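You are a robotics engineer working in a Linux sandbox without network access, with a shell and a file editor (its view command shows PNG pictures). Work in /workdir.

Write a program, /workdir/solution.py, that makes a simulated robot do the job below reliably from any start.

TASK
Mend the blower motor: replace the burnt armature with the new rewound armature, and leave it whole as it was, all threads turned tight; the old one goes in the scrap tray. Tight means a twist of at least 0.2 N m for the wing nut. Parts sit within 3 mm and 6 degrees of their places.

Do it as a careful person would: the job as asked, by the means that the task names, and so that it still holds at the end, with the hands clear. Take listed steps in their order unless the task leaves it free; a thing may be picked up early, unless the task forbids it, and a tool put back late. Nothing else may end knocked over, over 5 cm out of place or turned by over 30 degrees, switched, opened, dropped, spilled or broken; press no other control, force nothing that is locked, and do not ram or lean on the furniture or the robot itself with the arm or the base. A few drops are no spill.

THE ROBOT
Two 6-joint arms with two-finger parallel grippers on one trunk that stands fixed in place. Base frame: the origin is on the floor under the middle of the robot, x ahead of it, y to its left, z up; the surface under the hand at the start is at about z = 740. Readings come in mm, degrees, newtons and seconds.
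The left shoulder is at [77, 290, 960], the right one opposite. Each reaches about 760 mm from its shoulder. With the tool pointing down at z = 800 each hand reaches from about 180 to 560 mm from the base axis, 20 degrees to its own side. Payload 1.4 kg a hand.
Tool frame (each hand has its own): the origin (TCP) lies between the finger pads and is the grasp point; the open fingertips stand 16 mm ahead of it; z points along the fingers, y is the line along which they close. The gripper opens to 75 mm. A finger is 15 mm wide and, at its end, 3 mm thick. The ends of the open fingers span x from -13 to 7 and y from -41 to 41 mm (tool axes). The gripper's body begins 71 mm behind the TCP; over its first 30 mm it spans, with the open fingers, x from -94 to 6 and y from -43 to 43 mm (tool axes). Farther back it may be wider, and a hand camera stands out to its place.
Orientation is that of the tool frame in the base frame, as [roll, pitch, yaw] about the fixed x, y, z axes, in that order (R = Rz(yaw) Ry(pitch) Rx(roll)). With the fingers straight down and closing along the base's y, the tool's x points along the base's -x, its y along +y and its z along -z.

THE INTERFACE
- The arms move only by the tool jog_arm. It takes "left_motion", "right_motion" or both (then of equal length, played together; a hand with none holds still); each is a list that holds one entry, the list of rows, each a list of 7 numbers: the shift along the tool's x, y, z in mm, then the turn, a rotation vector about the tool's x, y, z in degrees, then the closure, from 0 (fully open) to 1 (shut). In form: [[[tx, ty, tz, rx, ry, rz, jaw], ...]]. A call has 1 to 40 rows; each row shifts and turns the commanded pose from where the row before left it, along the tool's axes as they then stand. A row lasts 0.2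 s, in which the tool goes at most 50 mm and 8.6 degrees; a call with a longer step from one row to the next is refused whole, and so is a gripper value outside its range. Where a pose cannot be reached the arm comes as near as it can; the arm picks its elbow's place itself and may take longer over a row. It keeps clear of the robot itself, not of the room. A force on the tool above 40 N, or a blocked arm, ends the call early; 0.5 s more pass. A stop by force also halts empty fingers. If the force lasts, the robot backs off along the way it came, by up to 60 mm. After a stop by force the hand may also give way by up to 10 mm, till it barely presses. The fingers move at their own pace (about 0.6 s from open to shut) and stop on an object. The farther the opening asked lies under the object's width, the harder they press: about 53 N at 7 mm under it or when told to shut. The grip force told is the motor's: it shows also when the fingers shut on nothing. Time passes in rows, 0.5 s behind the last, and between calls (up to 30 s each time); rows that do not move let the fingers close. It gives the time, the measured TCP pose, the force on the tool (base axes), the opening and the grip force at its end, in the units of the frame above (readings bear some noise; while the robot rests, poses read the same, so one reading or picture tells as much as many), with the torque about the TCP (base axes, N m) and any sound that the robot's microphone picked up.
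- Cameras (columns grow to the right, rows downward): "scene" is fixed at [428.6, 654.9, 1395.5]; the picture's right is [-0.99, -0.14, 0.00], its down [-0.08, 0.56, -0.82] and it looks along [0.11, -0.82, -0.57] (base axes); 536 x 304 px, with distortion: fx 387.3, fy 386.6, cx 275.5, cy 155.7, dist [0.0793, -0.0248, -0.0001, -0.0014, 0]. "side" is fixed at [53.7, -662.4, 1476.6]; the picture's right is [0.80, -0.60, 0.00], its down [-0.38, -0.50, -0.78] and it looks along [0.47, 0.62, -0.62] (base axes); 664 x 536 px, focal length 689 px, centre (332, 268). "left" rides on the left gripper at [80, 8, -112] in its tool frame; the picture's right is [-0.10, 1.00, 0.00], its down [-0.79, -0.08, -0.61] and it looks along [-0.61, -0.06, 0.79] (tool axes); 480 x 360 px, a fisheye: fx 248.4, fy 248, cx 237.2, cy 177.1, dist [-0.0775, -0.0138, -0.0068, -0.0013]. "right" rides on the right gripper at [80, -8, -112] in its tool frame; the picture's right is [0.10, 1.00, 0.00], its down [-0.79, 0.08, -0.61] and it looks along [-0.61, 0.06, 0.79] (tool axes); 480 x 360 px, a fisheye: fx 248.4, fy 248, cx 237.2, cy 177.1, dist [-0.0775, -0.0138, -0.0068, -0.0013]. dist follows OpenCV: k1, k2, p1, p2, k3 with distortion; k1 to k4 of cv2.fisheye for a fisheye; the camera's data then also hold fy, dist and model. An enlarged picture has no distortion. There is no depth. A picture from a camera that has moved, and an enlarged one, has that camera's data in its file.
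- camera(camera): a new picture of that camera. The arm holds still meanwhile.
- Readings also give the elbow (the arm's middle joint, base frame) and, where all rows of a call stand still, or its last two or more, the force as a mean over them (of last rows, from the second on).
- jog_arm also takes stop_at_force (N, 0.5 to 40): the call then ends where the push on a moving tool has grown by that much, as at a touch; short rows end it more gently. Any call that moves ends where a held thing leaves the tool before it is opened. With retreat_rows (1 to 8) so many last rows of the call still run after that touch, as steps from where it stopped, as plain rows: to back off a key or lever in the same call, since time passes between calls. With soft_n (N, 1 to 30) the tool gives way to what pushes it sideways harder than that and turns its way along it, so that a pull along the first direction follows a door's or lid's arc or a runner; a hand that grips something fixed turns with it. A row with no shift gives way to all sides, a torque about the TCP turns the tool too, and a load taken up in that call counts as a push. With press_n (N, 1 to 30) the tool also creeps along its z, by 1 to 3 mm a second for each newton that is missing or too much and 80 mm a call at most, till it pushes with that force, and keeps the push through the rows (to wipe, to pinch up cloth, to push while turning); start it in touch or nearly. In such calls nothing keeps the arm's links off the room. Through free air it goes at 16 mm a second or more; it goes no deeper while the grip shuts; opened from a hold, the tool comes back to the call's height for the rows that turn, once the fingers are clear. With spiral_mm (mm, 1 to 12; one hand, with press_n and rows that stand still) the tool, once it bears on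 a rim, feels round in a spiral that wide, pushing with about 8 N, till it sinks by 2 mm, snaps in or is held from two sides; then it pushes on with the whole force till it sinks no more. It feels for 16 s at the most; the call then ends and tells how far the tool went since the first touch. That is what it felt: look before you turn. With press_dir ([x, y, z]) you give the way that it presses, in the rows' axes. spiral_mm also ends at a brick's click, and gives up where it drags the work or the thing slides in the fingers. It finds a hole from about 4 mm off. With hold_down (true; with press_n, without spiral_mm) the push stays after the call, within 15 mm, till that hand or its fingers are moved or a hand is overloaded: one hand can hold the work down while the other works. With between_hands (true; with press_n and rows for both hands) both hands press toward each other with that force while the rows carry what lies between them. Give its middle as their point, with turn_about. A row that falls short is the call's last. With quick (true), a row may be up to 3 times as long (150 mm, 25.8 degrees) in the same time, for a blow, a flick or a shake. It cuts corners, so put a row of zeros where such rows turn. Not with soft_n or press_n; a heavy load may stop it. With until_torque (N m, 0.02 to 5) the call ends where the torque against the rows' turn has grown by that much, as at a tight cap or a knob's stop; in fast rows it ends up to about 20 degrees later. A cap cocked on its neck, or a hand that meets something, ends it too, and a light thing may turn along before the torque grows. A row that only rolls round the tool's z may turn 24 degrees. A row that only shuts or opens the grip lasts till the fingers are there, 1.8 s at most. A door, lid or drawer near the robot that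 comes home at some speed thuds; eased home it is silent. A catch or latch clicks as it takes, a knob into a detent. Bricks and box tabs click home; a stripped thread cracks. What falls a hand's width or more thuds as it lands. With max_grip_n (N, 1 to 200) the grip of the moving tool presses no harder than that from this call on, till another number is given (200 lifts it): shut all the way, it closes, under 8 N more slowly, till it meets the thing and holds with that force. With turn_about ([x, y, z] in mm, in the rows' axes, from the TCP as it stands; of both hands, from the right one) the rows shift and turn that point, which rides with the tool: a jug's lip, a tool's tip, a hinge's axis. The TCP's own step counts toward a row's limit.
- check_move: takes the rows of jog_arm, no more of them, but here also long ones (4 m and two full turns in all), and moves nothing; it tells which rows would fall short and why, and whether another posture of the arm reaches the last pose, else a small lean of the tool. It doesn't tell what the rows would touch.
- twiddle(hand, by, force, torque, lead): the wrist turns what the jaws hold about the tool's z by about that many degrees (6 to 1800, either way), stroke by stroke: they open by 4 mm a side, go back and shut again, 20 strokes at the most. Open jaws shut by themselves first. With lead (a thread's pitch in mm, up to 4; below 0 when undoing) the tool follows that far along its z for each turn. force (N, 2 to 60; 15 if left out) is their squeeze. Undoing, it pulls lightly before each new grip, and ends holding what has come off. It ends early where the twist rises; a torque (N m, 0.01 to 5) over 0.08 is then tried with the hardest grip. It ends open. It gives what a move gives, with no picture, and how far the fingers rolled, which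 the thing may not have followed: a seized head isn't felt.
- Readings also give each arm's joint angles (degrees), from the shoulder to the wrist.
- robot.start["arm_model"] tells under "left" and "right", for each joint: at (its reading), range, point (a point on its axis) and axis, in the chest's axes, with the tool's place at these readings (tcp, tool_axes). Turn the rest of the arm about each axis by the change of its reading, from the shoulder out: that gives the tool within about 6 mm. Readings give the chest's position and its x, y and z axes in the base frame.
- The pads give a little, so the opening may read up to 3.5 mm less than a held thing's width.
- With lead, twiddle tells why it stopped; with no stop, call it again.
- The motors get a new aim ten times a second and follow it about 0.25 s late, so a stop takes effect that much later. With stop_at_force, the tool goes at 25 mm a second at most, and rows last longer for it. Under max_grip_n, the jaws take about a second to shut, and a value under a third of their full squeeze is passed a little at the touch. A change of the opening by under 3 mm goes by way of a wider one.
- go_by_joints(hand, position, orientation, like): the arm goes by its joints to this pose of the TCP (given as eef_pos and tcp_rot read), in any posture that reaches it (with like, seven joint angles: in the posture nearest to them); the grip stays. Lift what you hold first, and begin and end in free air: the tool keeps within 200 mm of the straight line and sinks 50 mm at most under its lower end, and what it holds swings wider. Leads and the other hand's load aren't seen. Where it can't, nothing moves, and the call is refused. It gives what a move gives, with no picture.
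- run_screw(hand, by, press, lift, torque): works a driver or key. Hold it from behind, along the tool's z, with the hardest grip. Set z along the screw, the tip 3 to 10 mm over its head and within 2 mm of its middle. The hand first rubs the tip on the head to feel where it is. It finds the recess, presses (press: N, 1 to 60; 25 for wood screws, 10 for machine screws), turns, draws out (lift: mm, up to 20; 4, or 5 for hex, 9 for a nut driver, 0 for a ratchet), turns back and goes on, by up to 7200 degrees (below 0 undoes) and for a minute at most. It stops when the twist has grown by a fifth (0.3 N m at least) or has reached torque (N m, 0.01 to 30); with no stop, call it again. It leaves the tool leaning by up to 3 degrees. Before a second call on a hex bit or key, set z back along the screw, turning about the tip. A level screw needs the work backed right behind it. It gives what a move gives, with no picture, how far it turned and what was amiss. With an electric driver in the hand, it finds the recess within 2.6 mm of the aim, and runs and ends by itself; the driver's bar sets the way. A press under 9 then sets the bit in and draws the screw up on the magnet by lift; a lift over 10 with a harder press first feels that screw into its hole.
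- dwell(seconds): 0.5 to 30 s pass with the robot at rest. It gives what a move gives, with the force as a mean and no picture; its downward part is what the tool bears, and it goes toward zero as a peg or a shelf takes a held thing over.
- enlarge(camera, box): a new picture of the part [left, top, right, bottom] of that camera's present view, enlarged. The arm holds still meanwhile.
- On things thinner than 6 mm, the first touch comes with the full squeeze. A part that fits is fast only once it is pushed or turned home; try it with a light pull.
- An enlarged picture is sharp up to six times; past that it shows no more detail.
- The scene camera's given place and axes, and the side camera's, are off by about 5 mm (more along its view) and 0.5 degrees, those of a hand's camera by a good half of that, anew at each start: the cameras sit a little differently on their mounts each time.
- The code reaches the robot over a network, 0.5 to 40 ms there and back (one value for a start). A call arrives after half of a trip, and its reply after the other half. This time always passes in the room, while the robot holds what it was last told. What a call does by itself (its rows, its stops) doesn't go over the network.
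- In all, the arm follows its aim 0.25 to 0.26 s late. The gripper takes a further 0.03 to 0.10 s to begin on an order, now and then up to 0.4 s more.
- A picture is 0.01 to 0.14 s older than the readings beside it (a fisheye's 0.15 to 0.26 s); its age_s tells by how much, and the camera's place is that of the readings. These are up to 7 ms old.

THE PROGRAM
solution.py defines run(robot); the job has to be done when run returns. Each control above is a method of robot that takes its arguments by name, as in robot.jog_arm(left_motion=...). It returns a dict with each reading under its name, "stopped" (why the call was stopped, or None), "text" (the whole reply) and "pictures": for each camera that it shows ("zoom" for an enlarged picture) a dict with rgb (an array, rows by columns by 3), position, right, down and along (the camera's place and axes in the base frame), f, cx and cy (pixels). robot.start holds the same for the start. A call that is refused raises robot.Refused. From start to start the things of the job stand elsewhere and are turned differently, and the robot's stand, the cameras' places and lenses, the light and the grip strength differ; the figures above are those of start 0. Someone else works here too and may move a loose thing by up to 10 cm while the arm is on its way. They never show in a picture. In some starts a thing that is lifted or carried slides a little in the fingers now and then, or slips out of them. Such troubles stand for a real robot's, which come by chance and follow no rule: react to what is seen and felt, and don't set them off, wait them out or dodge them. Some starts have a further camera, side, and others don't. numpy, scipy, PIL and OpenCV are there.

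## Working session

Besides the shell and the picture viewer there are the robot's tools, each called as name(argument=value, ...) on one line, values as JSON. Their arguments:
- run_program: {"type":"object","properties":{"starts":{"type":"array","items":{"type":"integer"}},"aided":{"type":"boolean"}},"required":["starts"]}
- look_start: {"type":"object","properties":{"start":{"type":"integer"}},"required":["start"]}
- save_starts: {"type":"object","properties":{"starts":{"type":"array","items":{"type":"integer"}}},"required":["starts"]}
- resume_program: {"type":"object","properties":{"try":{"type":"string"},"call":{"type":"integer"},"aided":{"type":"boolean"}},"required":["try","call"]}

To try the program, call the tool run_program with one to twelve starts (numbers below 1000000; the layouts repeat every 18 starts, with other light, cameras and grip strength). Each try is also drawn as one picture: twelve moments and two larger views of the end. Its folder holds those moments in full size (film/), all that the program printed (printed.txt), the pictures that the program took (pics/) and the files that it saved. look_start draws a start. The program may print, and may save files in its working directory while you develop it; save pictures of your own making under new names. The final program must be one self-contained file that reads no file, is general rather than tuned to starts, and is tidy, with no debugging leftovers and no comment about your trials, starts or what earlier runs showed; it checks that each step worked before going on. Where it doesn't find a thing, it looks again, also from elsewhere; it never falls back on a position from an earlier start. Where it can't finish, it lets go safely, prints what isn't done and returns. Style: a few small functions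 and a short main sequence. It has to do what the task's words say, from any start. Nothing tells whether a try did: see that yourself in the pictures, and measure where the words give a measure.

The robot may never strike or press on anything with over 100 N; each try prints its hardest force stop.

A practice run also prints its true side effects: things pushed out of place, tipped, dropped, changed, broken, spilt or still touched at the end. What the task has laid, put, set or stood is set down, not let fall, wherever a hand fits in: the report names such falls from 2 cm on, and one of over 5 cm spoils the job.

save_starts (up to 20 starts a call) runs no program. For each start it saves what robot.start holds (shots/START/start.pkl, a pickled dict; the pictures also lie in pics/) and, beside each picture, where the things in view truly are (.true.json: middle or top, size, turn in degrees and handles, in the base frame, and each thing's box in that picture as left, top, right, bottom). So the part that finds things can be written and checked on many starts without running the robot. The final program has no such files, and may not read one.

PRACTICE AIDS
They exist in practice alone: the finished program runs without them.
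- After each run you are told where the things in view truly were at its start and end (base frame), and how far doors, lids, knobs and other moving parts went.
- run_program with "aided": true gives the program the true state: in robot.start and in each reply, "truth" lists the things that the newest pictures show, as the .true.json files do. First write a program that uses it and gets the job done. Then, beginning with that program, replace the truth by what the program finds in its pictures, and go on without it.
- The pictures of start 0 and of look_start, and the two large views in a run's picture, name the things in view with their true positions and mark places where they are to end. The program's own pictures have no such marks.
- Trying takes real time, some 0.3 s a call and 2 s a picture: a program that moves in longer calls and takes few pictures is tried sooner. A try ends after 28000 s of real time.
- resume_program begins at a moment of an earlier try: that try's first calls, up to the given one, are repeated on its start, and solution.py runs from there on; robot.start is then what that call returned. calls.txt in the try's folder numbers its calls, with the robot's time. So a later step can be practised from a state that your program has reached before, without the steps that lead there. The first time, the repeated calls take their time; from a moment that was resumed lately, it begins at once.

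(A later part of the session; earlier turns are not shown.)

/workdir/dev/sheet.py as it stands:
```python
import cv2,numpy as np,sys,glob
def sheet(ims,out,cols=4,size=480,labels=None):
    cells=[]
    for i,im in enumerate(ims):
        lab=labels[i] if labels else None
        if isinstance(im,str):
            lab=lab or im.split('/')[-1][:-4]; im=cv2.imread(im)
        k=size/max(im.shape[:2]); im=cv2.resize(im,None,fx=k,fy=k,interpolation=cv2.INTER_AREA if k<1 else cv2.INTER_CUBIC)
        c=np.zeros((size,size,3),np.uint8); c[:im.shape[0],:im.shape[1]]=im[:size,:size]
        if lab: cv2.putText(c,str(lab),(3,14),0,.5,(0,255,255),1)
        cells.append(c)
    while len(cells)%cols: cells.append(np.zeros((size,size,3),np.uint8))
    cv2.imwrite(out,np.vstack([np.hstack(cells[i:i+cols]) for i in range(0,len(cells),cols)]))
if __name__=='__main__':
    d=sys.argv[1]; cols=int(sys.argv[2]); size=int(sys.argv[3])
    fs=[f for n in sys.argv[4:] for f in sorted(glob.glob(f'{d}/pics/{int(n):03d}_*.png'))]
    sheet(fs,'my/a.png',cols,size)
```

View /workdir/my/a.png

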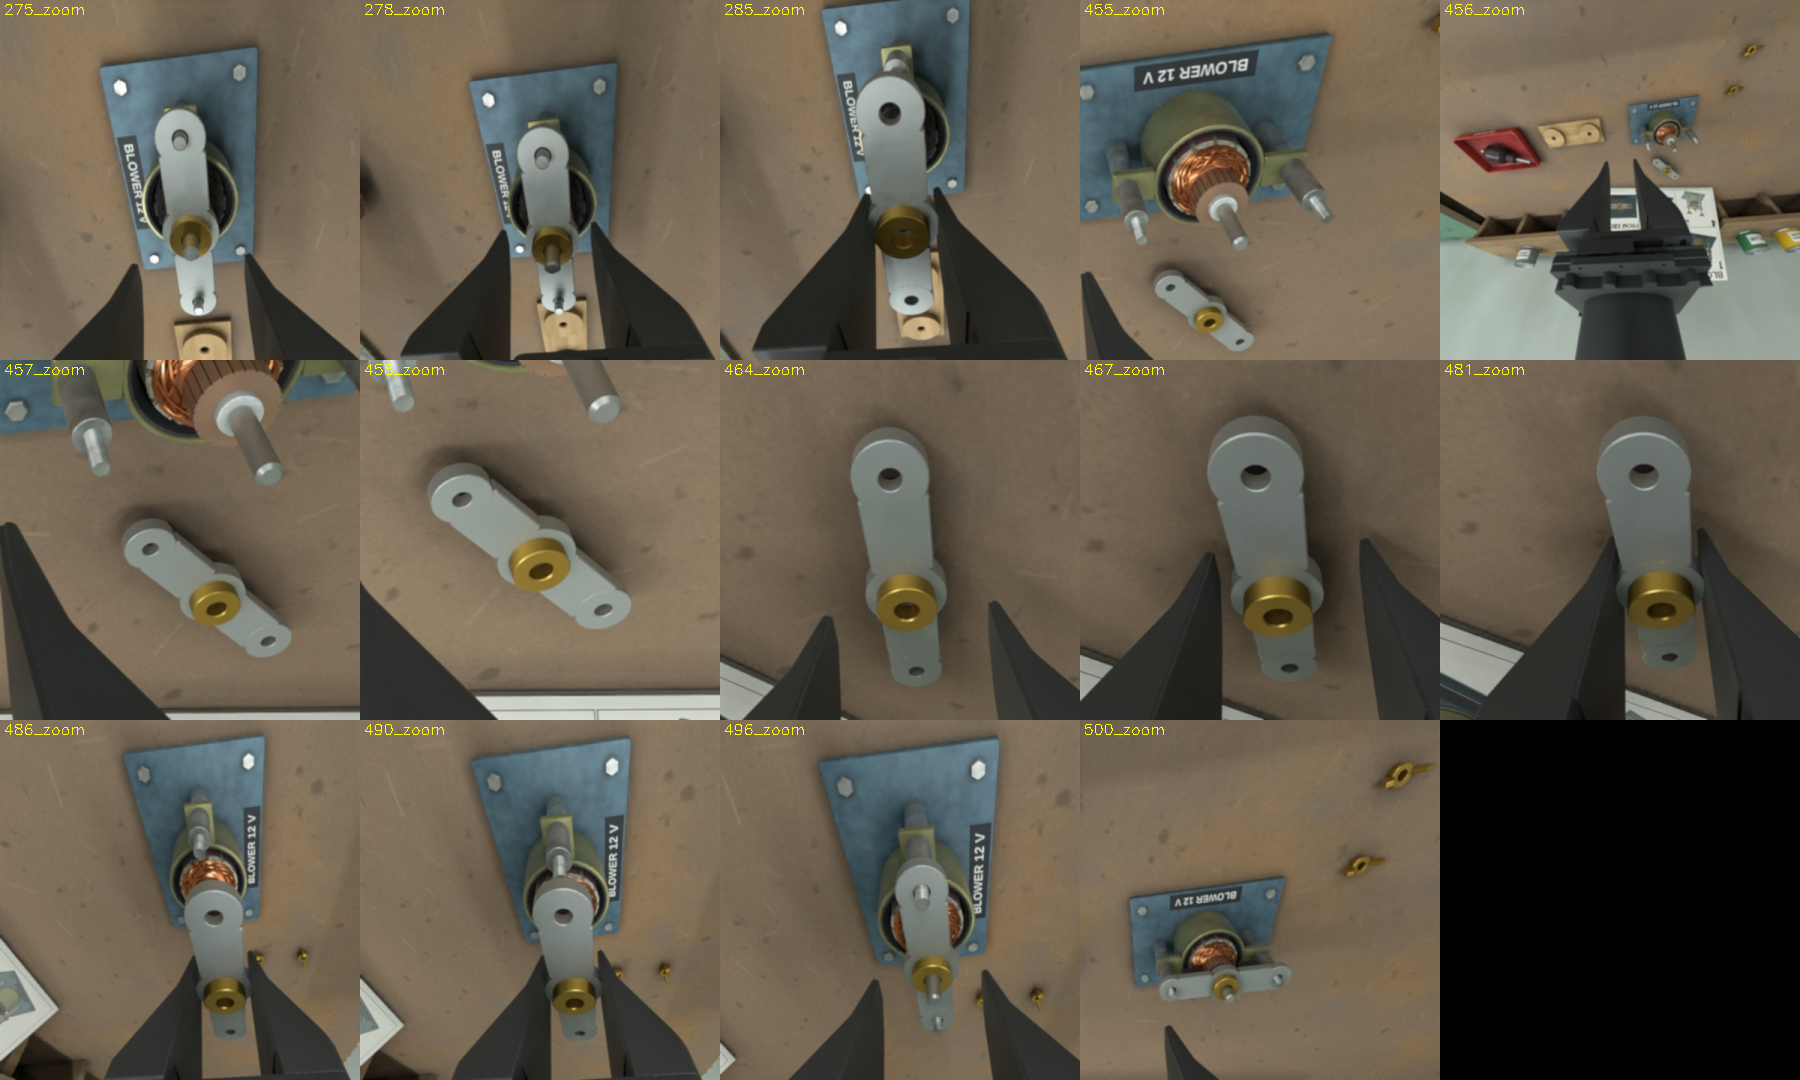

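run_program(starts=[131,132,133,134,135,136,7001,7002,7003,7004,7005,7006])

```text
start 131: the program ran to its end; ended at 1303 s after 717 calls; force stops 0; side effects: none; picture: runs/058_start131/film.png
truly, at the start (base frame, mm): rewound armature middle [528.0, 308.0, 796.0], turned -10.0 degrees; brush bridge middle [497.0, 170.0, 831.0], turned -90.0 degrees; wing nut middle [497.0, 216.0, 848.0], turned -90.0 degrees; wing nut middle [497.0, 124.0, 848.0], turned -90.0 degrees; burnt armature middle [497.0, 170.0, 806.0], turned -90.0 degrees; scrap top [515.0, -250.0, 744.0], turned -90.0 degrees; scrap tray middle [515.0, -250.0, 755.0], turned -90.0 degrees
truly, at the end (base frame, mm): rewound armature middle [497.0, 170.0, 806.0], turned -10.0 degrees; brush bridge middle [497.0, 170.0, 831.0], turned -90.0 degrees; wing nut middle [497.0, 216.0, 848.0], turned -108.0 degrees; wing nut middle [497.0, 124.0, 848.0], turned -143.0 degrees; burnt armature middle [513.0, -245.0, 767.0], turned 117.0 degrees; scrap top [515.0, -250.0, 744.0], turned -90.0 degrees; scrap tray middle [515.0, -250.0, 755.0], turned -90.0 degrees
Trouble: no way to set the wing nut aside.
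The motor is mended.

start 132: the program ran to its end; ended at 1189 s after 625 calls; force stops 0; side effects: none; picture: runs/058_start132/film.png
truly, at the start (base frame, mm): rewound armature middle [515.0, 36.0, 796.0], turned -153.0 degrees; brush bridge middle [497.0, 170.0, 831.0], turned -90.0 degrees; wing nut middle [497.0, 216.0, 848.0], turned -90.0 degrees; wing nut middle [497.0, 124.0, 848.0], turned -90.0 degrees; burnt armature middle [497.0, 170.0, 806.0], turned -90.0 degrees; scrap top [515.0, -250.0, 744.0], turned -90.0 degrees; scrap tray middle [515.0, -250.0, 755.0], turned -90.0 degrees
truly, at the end (base frame, mm): rewound armature middle [497.0, 170.0, 806.0], turned -151.0 degrees; brush bridge middle [497.0, 170.0, 831.0], turned -90.0 degrees; wing nut middle [497.0, 216.0, 848.0], turned 152.0 degrees; wing nut middle [497.0, 124.0, 848.0], turned -143.0 degrees; burnt armature middle [535.0, -266.0, 770.0], turned -142.0 degrees; scrap top [515.0, -250.0, 744.0], turned -90.0 degrees; scrap tray middle [515.0, -250.0, 755.0], turned -90.0 degrees
The motor is mended.

start 133: the program ran to its end; ended at 1205 s after 636 calls; force stops 0; side effects: none; picture: runs/058_start133/film.png
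truly, at the start (base frame, mm): rewound armature middle [552.0, -124.0, 796.0], turned 157.0 degrees; brush bridge middle [497.0, 120.0, 831.0], turned -90.0 degrees; wing nut middle [497.0, 166.0, 848.0], turned -90.0 degrees; wing nut middle [497.0, 74.0, 848.0], turned -90.0 degrees; burnt armature middle [497.0, 120.0, 806.0], turned -90.0 degrees; scrap top [515.0, -300.0, 744.0], turned -90.0 degrees; scrap tray middle [515.0, -300.0, 755.0], turned -90.0 degrees; leaflet middle [702.0, 169.0, 873.0], turned -90.0 degrees
truly, at the end (base frame, mm): rewound armature middle [497.0, 120.0, 806.0], turned 164.0 degrees; brush bridge middle [497.0, 120.0, 831.0], turned -90.0 degrees; wing nut middle [497.0, 166.0, 848.0], turned -137.0 degrees; wing nut middle [497.0, 74.0, 848.0], turned -162.0 degrees; burnt armature middle [503.0, -331.0, 767.0], turned -142.0 degrees; scrap top [515.0, -301.0, 744.0], turned -90.0 degrees; scrap tray middle [515.0, -301.0, 755.0], turned -90.0 degrees
The motor is mended.

start 134: the program ran to its end; ended at 1123 s after 585 calls; force stops 0; side effects: none; picture: runs/058_start134/film.png
truly, at the start (base frame, mm): rewound armature middle [619.0, 113.0, 796.0], turned -133.0 degrees; brush bridge middle [497.0, 270.0, 831.0], turned -90.0 degrees; wing nut middle [497.0, 316.0, 848.0], turned -90.0 degrees; wing nut middle [497.0, 224.0, 848.0], turned -90.0 degrees; burnt armature middle [497.0, 270.0, 806.0], turned -90.0 degrees; scrap top [515.0, -150.0, 744.0], turned -90.0 degrees; scrap tray middle [515.0, -150.0, 755.0], turned -90.0 degrees
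truly, at the end (base frame, mm): rewound armature middle [497.0, 270.0, 806.0], turned -137.0 degrees; brush bridge middle [497.0, 270.0, 831.0], turned -90.0 degrees; wing nut middle [497.0, 316.0, 848.0], turned -120.0 degrees; wing nut middle [497.0, 224.0, 848.0], turned -131.0 degrees; burnt armature middle [546.0, -140.0, 767.0], turned -13.0 degrees; scrap top [515.0, -150.0, 744.0], turned -90.0 degrees; scrap tray middle [515.0, -150.0, 755.0], turned -90.0 degrees
The motor is mended.

start 135: the program ran to its end; ended at 1801 s after 1028 calls; force stops 0; side effects: none; picture: runs/058_start135/film.png
truly, at the start (base frame, mm): rewound armature middle [517.0, -97.0, 804.0], turned -147.0 degrees; brush bridge middle [497.0, 120.0, 831.0], turned -90.0 degrees; wing nut middle [497.0, 166.0, 848.0], turned -90.0 degrees; wing nut middle [497.0, 74.0, 848.0], turned -90.0 degrees; burnt armature middle [497.0, 120.0, 806.0], turned -90.0 degrees; scrap top [515.0, -300.0, 744.0], turned -90.0 degrees; scrap tray middle [515.0, -300.0, 755.0], turned -90.0 degrees
truly, at the end (base frame, mm): rewound armature middle [497.0, 120.0, 806.0], turned 11.0 degrees; brush bridge middle [497.0, 119.0, 831.0], turned -90.0 degrees; wing nut middle [497.0, 166.0, 848.0], turned -121.0 degrees; wing nut middle [497.0, 74.0, 848.0], turned 66.0 degrees; burnt armature middle [520.0, -318.0, 767.0], turned -158.0 degrees; scrap top [515.0, -300.0, 744.0], turned -90.0 degrees; scrap tray middle [515.0, -300.0, 755.0], turned -90.0 degrees
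Trouble: the wing nut slipped out.
Trouble: the right arm cannot follow a path.
Trouble: the new armature slipped out.
Trouble: no way to set the new armature aside.
Trouble: the new armature is not where it was.
The motor is mended.

start 136: the program ran to its end; ended at 1482 s after 756 calls; force stops 0; side effects: none; picture: runs/058_start136/film.png
truly, at the start (base frame, mm): rewound armature middle [425.0, 126.0, 796.0], turned -35.0 degrees; brush bridge middle [497.0, 220.0, 831.0], turned -90.0 degrees; wing nut middle [497.0, 266.0, 848.0], turned -90.0 degrees; wing nut middle [497.0, 174.0, 848.0], turned -90.0 degrees; burnt armature middle [497.0, 220.0, 806.0], turned -90.0 degrees; scrap top [515.0, -200.0, 744.0], turned -90.0 degrees; scrap tray middle [515.0, -200.0, 755.0], turned -90.0 degrees
truly, at the end (base frame, mm): rewound armature middle [497.0, 220.0, 806.0], turned -41.0 degrees; brush bridge middle [497.0, 220.0, 831.0], turned -90.0 degrees; wing nut middle [497.0, 266.0, 848.0], turned -128.0 degrees; wing nut middle [497.0, 174.0, 848.0], turned -121.0 degrees; burnt armature middle [540.0, -186.0, 767.0], turned -19.0 degrees; scrap top [515.0, -200.0, 744.0], turned -90.0 degrees; scrap tray middle [515.0, -200.0, 755.0], turned -90.0 degrees
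Trouble: the brush bridge slipped out.
The motor is mended.

start 7001: the program ran to its end; ended at 1274 s after 687 calls; force stops 0; side effects: none; picture: runs/058_start7001/film.png
truly, at the start (base frame, mm): rewound armature middle [605.0, 134.0, 796.0], turned 111.0 degrees; brush bridge middle [497.0, 170.0, 831.0], turned -90.0 degrees; wing nut middle [497.0, 216.0, 848.0], turned -90.0 degrees; wing nut middle [497.0, 124.0, 848.0], turned -90.0 degrees; burnt armature middle [497.0, 170.0, 806.0], turned -90.0 degrees; scrap top [515.0, -250.0, 744.0], turned -90.0 degrees; scrap tray middle [515.0, -250.0, 755.0], turned -90.0 degrees
truly, at the end (base frame, mm): rewound armature middle [497.0, 170.0, 806.0], turned 107.0 degrees; brush bridge middle [497.0, 170.0, 831.0], turned -90.0 degrees; wing nut middle [497.0, 216.0, 848.0], turned -129.0 degrees; wing nut middle [497.0, 124.0, 848.0], turned -109.0 degrees; burnt armature middle [530.0, -272.0, 767.0], turned -150.0 degrees; scrap top [515.0, -250.0, 744.0], turned -90.0 degrees; scrap tray middle [515.0, -250.0, 755.0], turned -90.0 degrees
Trouble: the brush bridge is not where it was.
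The motor is mended.

start 7002: the program ran to its end; ended at 1413 s after 851 calls; force stops 0; side effects: none; picture: runs/058_start7002/film.png
truly, at the start (base frame, mm): rewound armature middle [634.0, 115.0, 796.0], turned 174.0 degrees; brush bridge middle [497.0, 70.0, 831.0], turned -90.0 degrees; wing nut middle [497.0, 116.0, 848.0], turned -90.0 degrees; wing nut middle [497.0, 24.0, 848.0], turned -90.0 degrees; burnt armature middle [497.0, 70.0, 806.0], turned -90.0 degrees; scrap top [515.0, -350.0, 744.0], turned -90.0 degrees
truly, at the end (base frame, mm): rewound armature middle [497.0, 70.0, 806.0], turned -180.0 degrees; brush bridge middle [496.0, 70.0, 831.0], turned -90.0 degrees; wing nut middle [497.0, 116.0, 848.0], turned -136.0 degrees; wing nut middle [497.0, 24.0, 848.0], turned -139.0 degrees; burnt armature middle [545.0, -339.0, 767.0], turned -17.0 degrees; scrap top [515.0, -350.0, 744.0], turned -90.0 degrees; scrap tray middle [515.0, -350.0, 755.0], turned -90.0 degrees
The motor is mended.

start 7003: the program ran to its end; ended at 1611 s after 973 calls; force stops 0; side effects: none; picture: runs/058_start7003/film.png
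truly, at the start (base frame, mm): rewound armature middle [447.0, 308.0, 796.0], turned -38.0 degrees; brush bridge middle [547.0, 220.0, 831.0], turned -90.0 degrees; wing nut middle [547.0, 266.0, 848.0], turned -90.0 degrees; wing nut middle [547.0, 174.0, 848.0], turned -90.0 degrees; burnt armature middle [547.0, 220.0, 806.0], turned -90.0 degrees; scrap top [565.0, -200.0, 744.0], turned -90.0 degrees; scrap tray middle [565.0, -200.0, 755.0], turned -90.0 degrees
truly, at the end (base frame, mm): rewound armature middle [547.0, 220.0, 806.0], turned -47.0 degrees; brush bridge middle [547.0, 220.0, 831.0], turned -90.0 degrees; wing nut middle [547.0, 266.0, 848.0], turned -133.0 degrees; wing nut middle [547.0, 174.0, 848.0], turned -138.0 degrees; burnt armature middle [557.0, -190.0, 767.0], turned -166.0 degrees; scrap top [565.0, -200.0, 744.0], turned -90.0 degrees; scrap tray middle [565.0, -200.0, 755.0], turned -90.0 degrees
Trouble: the wing nut is not where it was.
Trouble: the brush bridge slipped out.
Trouble: the new armature slipped out.
The motor is mended.

start 7004: the program ran to its end; ended at 1561 s after 888 calls; force stops 0; side effects: none; picture: runs/058_start7004/film.png
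truly, at the start (base frame, mm): rewound armature middle [583.0, 224.0, 796.0], turned 44.0 degrees; brush bridge middle [497.0, 70.0, 831.0], turned -90.0 degrees; wing nut middle [497.0, 116.0, 848.0], turned -90.0 degrees; wing nut middle [497.0, 24.0, 848.0], turned -90.0 degrees; burnt armature middle [497.0, 70.0, 806.0], turned -90.0 degrees; scrap top [515.0, -350.0, 744.0], turned -90.0 degrees; scrap tray middle [515.0, -350.0, 755.0], turned -90.0 degrees
truly, at the end (base frame, mm): rewound armature middle [497.0, 70.0, 806.0], turned 49.0 degrees; brush bridge middle [496.0, 70.0, 831.0], turned -90.0 degrees; wing nut middle [497.0, 116.0, 848.0], turned -125.0 degrees; wing nut middle [497.0, 24.0, 848.0], turned -137.0 degrees; burnt armature middle [523.0, -334.0, 767.0], turned -22.0 degrees; scrap top [515.0, -350.0, 744.0], turned -90.0 degrees; scrap tray middle [515.0, -350.0, 755.0], turned -90.0 degrees
Trouble: the new armature slipped out.
Trouble: the brush bridge is not where it was.
Trouble: the brush bridge slipped out.
The motor is mended.

start 7005: the program ran to its end; ended at 1221 s after 652 calls; force stops 0; side effects: none; picture: runs/058_start7005/film.png
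truly, at the start (base frame, mm): rewound armature middle [549.0, 120.0, 796.0], turned 142.0 degrees; brush bridge middle [447.0, 170.0, 831.0], turned -90.0 degrees; wing nut middle [447.0, 216.0, 848.0], turned -90.0 degrees; wing nut middle [447.0, 124.0, 848.0], turned -90.0 degrees; burnt armature middle [447.0, 170.0, 806.0], turned -90.0 degrees; scrap top [465.0, -250.0, 744.0], turned -90.0 degrees; scrap tray middle [465.0, -250.0, 755.0], turned -90.0 degrees
truly, at the end (base frame, mm): rewound armature middle [447.0, 170.0, 806.0], turned 140.0 degrees; brush bridge middle [447.0, 170.0, 831.0], turned -90.0 degrees; wing nut middle [447.0, 216.0, 848.0], turned -124.0 degrees; wing nut middle [447.0, 124.0, 848.0], turned -122.0 degrees; burnt armature middle [475.0, -264.0, 767.0], turned -149.0 degrees; scrap top [465.0, -250.0, 744.0], turned -90.0 degrees; scrap tray middle [465.0, -250.0, 755.0], turned -90.0 degrees
The motor is mended.

start 7006: the program ran to its end; ended at 1439 s after 826 calls; force stops 0; side effects: none; picture: runs/058_start7006/film.png
truly, at the start (base frame, mm): rewound armature middle [591.0, 6.0, 796.0], turned -89.0 degrees; brush bridge middle [497.0, 70.0, 831.0], turned -90.0 degrees; wing nut middle [497.0, 116.0, 848.0], turned -90.0 degrees; wing nut middle [497.0, 24.0, 848.0], turned -90.0 degrees; burnt armature middle [497.0, 70.0, 806.0], turned -90.0 degrees; scrap top [515.0, -350.0, 744.0], turned -90.0 degrees
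truly, at the end (base frame, mm): rewound armature middle [497.0, 70.0, 806.0], turned -80.0 degrees; brush bridge middle [496.0, 71.0, 831.0], turned -90.0 degrees; wing nut middle [497.0, 116.0, 848.0], turned -127.0 degrees; wing nut middle [497.0, 24.0, 848.0], turned -124.0 degrees; burnt armature middle [519.0, -338.0, 767.0], turned -14.0 degrees; scrap top [515.0, -350.0, 744.0], turned -90.0 degrees; scrap tray middle [515.0, -350.0, 755.0], turned -90.0 degrees
Trouble: the burnt armature slipped out.
Trouble: the burnt armature slipped out.
The motor is mended.
```

```bash
cd /workdir; md5sum solution.py my/final_a.py runs/058_start7006/solution.py; grep -h "twists" runs/056_start108/log.txt | tail -12; for r in runs/054_start1{06,09,12,17}; do grep -h twists $r/log.txt | awk '{print}' | grep -E "0\.(4[89]|[5-9][0-9]?) *\] " ; done; cat runs/05[78]_start*/printed.txt | sort | uniq -c | sort -rn; grep -il "crack\|thud" runs/05[78]_start*/calls.txt runs/05[78]_start*/printed.txt; head -3 runs/058_start7006/calls.txt
```

```text
2da5af7ee0c509ff800b743b9757c9c6  solution.py
2da5af7ee0c509ff800b743b9757c9c6  my/final_a.py
2da5af7ee0c509ff800b743b9757c9c6  runs/058_start7006/solution.py
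twists [0] 101.62
twists [0] 101.37
twists [0] 101.12
twists [0] 100.87
twists [0] 100.61
twists [0] 100.36
twists [0] 100.11
twists [0] 99.86
twists [0.   0.01 0.07 0.04 0.02 0.07] 99.63
twists [0.   0.01 0.05 0.06 0.04 0.01] 99.39
twists [0.   0.09 0.06 0.08 0.08 0.11] 99.14
twists [0.   0.54 0.81] 99.09
twists [0.   0.02 0.02 0.03 0.09 0.2  0.35 0.37 0.39 0.47 0.49 0.51] 99.0
twists [0.   0.04 0.07 0.09 0.11 0.15 0.24 0.38 0.36 0.45 0.47 0.45 0.53 0.52] 99.0
twists [0.   0.13 0.2  0.29 0.37 0.42 0.49 0.51] 99.07
twists [0.   0.03 0.18 0.26 0.28 0.38 0.41 0.46 0.51 0.52] 99.0
twists [0.   0.17 0.29 0.44 0.45 0.46 0.5  0.55] 99.0
twists [0.   0.05 0.02 0.08 0.06 0.06 0.06 0.16 0.26 0.3  0.37 0.53 0.49] 99.0
twists [0.   0.19 0.33 0.31 0.38 0.47 0.47 0.62 0.54] 99.02
twists [0.   0.06 0.1  0.23 0.34 0.29 0.48 0.52] 99.0
     24 The motor is mended.
      5 Trouble: the brush bridge slipped out.
      4 Trouble: the new armature slipped out.
      3 Trouble: the brush bridge is not where it was.
      2 Trouble: the wing nut is not where it was.
      2 Trouble: the right arm cannot follow a path.
      2 Trouble: the burnt armature slipped out.
      2 Trouble: left arm: stopped in row 1 (left hand): the held thing left the tool; the commanded pose is now the measured one.
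      1 Trouble: the wing nut slipped out.
      1 Trouble: the new armature is not where it was.
      1 Trouble: no way to set the wing nut aside.
      1 Trouble: no way to set the new armature aside.
1 4.8 s jog_arm
2 7.4 s jog_arm
3 8.4 s jog_arm
```

```bash
cd /workdir; export PYTHONPATH=$PYTHONPATH:dev; python3 - <<'E'
import cv2,glob,numpy as np
from sheet import sheet
ims=[];labs=[]
for s in (133,134,135,136,7001,7002,7003,7004,7005,7006,131,132):
    im=cv2.imread(f'runs/058_start{s}/film.png'); ims.append(im[600:,:640]); labs.append(str(s))
cells=[cv2.putText(cv2.resize(i,(576,360),interpolation=cv2.INTER_AREA),l,(5,30),0,.8,(0,255,255),2) for i,l in zip(ims,labs)]
cv2.imwrite('my/ends.png',np.vstack([np.hstack(cells[i:i+3]) for i in range(0,12,3)]))
E
```

```text
(no output)
```

View /workdir/my/ends.png

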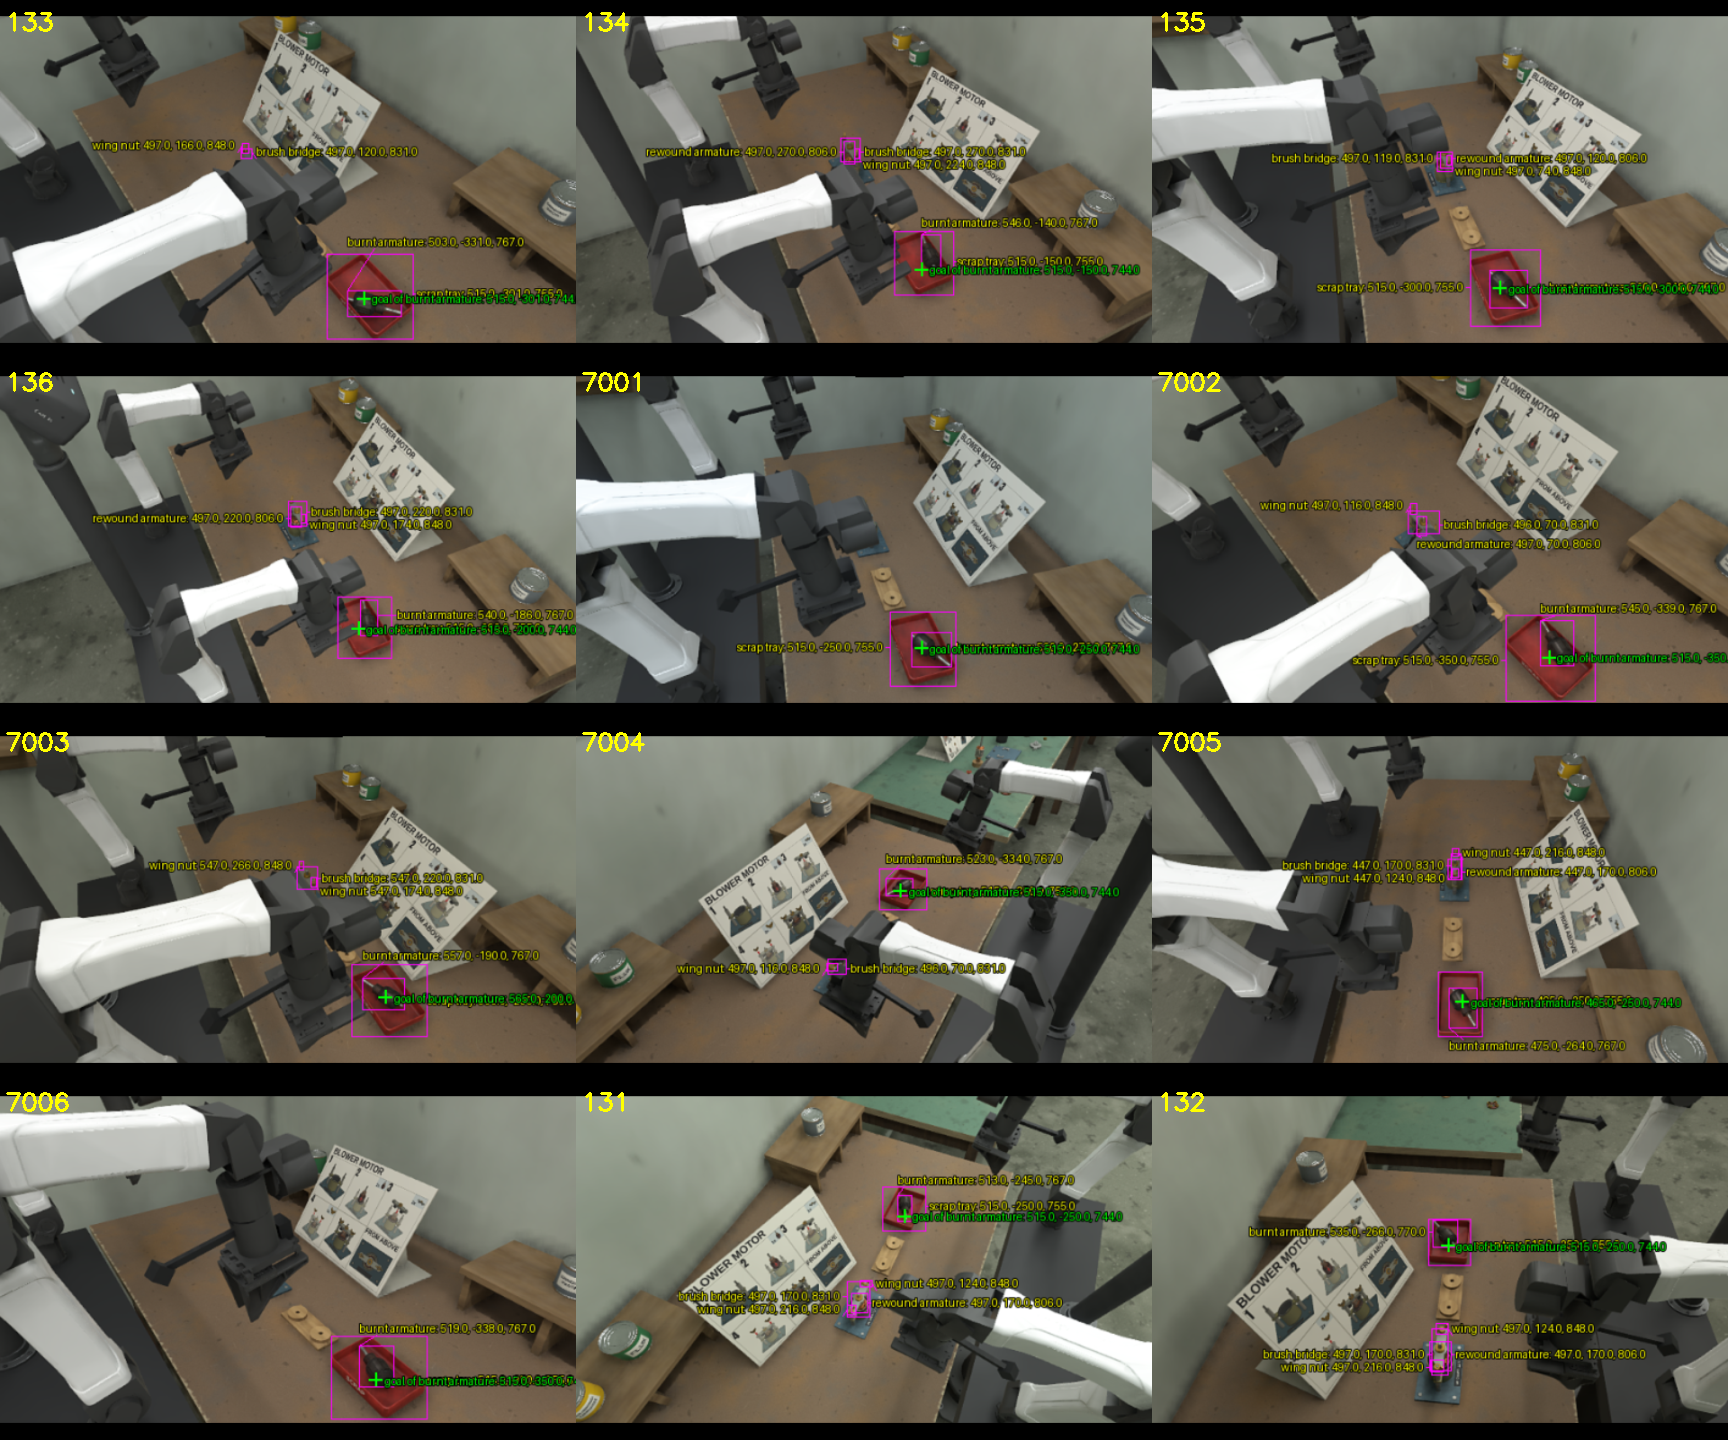

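```bash
cd /workdir; grep -n "#" solution.py | cut -c1-150; grep -n "print(\|^import\|^from" solution.py; tail -32 solution.py; python3 -m py_compile solution.py && md5sum solution.py; grep -l "slipped out" runs/05[78]_start*/printed.txt | wc -l; grep -l "not where it was" runs/05[78]_start*/printed.txt | wc -l;  grep -l "no way\|cannot follow" runs/05[78]_start*/printed.txt | wc -l
```

```text
23:# ---------------------------------------------------------------- poses (mm, degrees; all take stacks)
74:# ---------------------------------------------------------------- solids
239:# ---------------------------------------------------------------- fitting solids to the edges in a picture
343:# ---------------------------------------------------------------- the arms
347:    SIGNS = ("out of reach", "leant on something")  # in a reply, these count as a stop
350:    # How far a command has to lead each joint before friction lets it move.
352:    STIFFNESS = np.array([1.4, 1.4, 1.4, .175, .175, .175])  # N m per degree
353:    # Spread of the reading errors: pose in base axes, pose in tool axes, joint offsets, sag per N m.
363:        self.range[2, 0] = 34  # with a straighter elbow, friction reads as a large force
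540:# ---------------------------------------------------------------- what is where
545:LEEWAY, SCANT_LEEWAY = 3, 1  # the least room round a gripping hand; and where no grip has that much
546:BRUSH = 4  # the fingers may come that much nearer to the table than to things
547:STAND_X, STAND_Z = 175, 865  # a hand has to keep ahead of the robot's stand, or above it
676:# ---------------------------------------------------------------- searching the table
694:# A patch that gives a thing away: its colour against the table's (brightness, red over green and yellow over blue,
695:# as log ratios), its height in the thing and its size; and the ways in which the thing may rest.
749:    merged = gaussian_filter(score.clip(0), looks.size / CELL, mode="constant")  # one peak for a long patch
772:    swapped = thing.shape is BRIDGE and pose[:3, 1] @ thing.last[:3, 1] < 0  # its two ends look alike
839:# ---------------------------------------------------------------- picking up and putting down
871:# A way to hold a part: the grips, the opening on the part and the opening before it.
883:# Turns that leave a part the same; its holds; its weight in N where that tells; and the ways to set it aside.
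884:# The first way is the upright one; from the next it rights itself; the last ones lay it ready for a better grip.
1047:    margin = lambda other: max(5 * other.berth, 25 * (other.pose[2, 2] < .5))  # more round what has toppled
1097:# ---------------------------------------------------------------- the wing nuts
1100:TIGHT = .48  # N m as the wrist reads it, its own friction included
1254:# ---------------------------------------------------------------- the job
6:from collections import namedtuple
7:from functools import cache, cached_property
9:import cv2
10:import numpy as np
11:from scipy.ndimage import gaussian_filter, maximum_filter, minimum_filter1d
12:from scipy.spatial import ConvexHull
13:from scipy.spatial.transform import Rotation
1321:        print(f"Trouble: {trouble}.")
1349:    print("Not done: " + "; ".join(name for name, *_ in steps) + "." if steps else "The motor is mended.")
    except (Trouble, bench.Refused, np.linalg.LinAlgError) as trouble:
        print(f"Trouble: {trouble}.")
        return False


def persist(bench, step, thing):
    bench.leeway = LEEWAY
    return any(attempt(bench, start_afresh, count % 3 == 2) and attempt(bench, step, thing) for count in range(12))


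def withdraw(bench, arm):
    """Set down what the hand still holds, and take it clear of the work."""
    if arm.load:
        set_aside(bench, arm.load)
    park(bench, arm)


def run(robot):
    bench = Bench(robot)
    steps = [("take off the first wing nut", take_off, bench.nuts[0]),
             ("take off the second wing nut", take_off, bench.nuts[1]),
             ("take off the bridge", take_off, bench.bridge),
             ("put the burnt armature in the scrap tray", scrap, bench.old),
             ("put in the new armature", put_in, bench.new),
             ("put the bridge back", put_in, bench.bridge),
             ("tighten the first wing nut", screw_on, bench.nuts[0]),
             ("tighten the second wing nut", screw_on, bench.nuts[1])]
    while steps and persist(bench, *steps[0][1:]):
        steps.pop(0)
    print("Not done: " + "; ".join(name for name, *_ in steps) + "." if steps else "The motor is mended.")
    for arm in bench.arms:
        any(attempt(bench, withdraw, arm) for _ in range(3))
2da5af7ee0c509ff800b743b9757c9c6  solution.py
7
6
3
```

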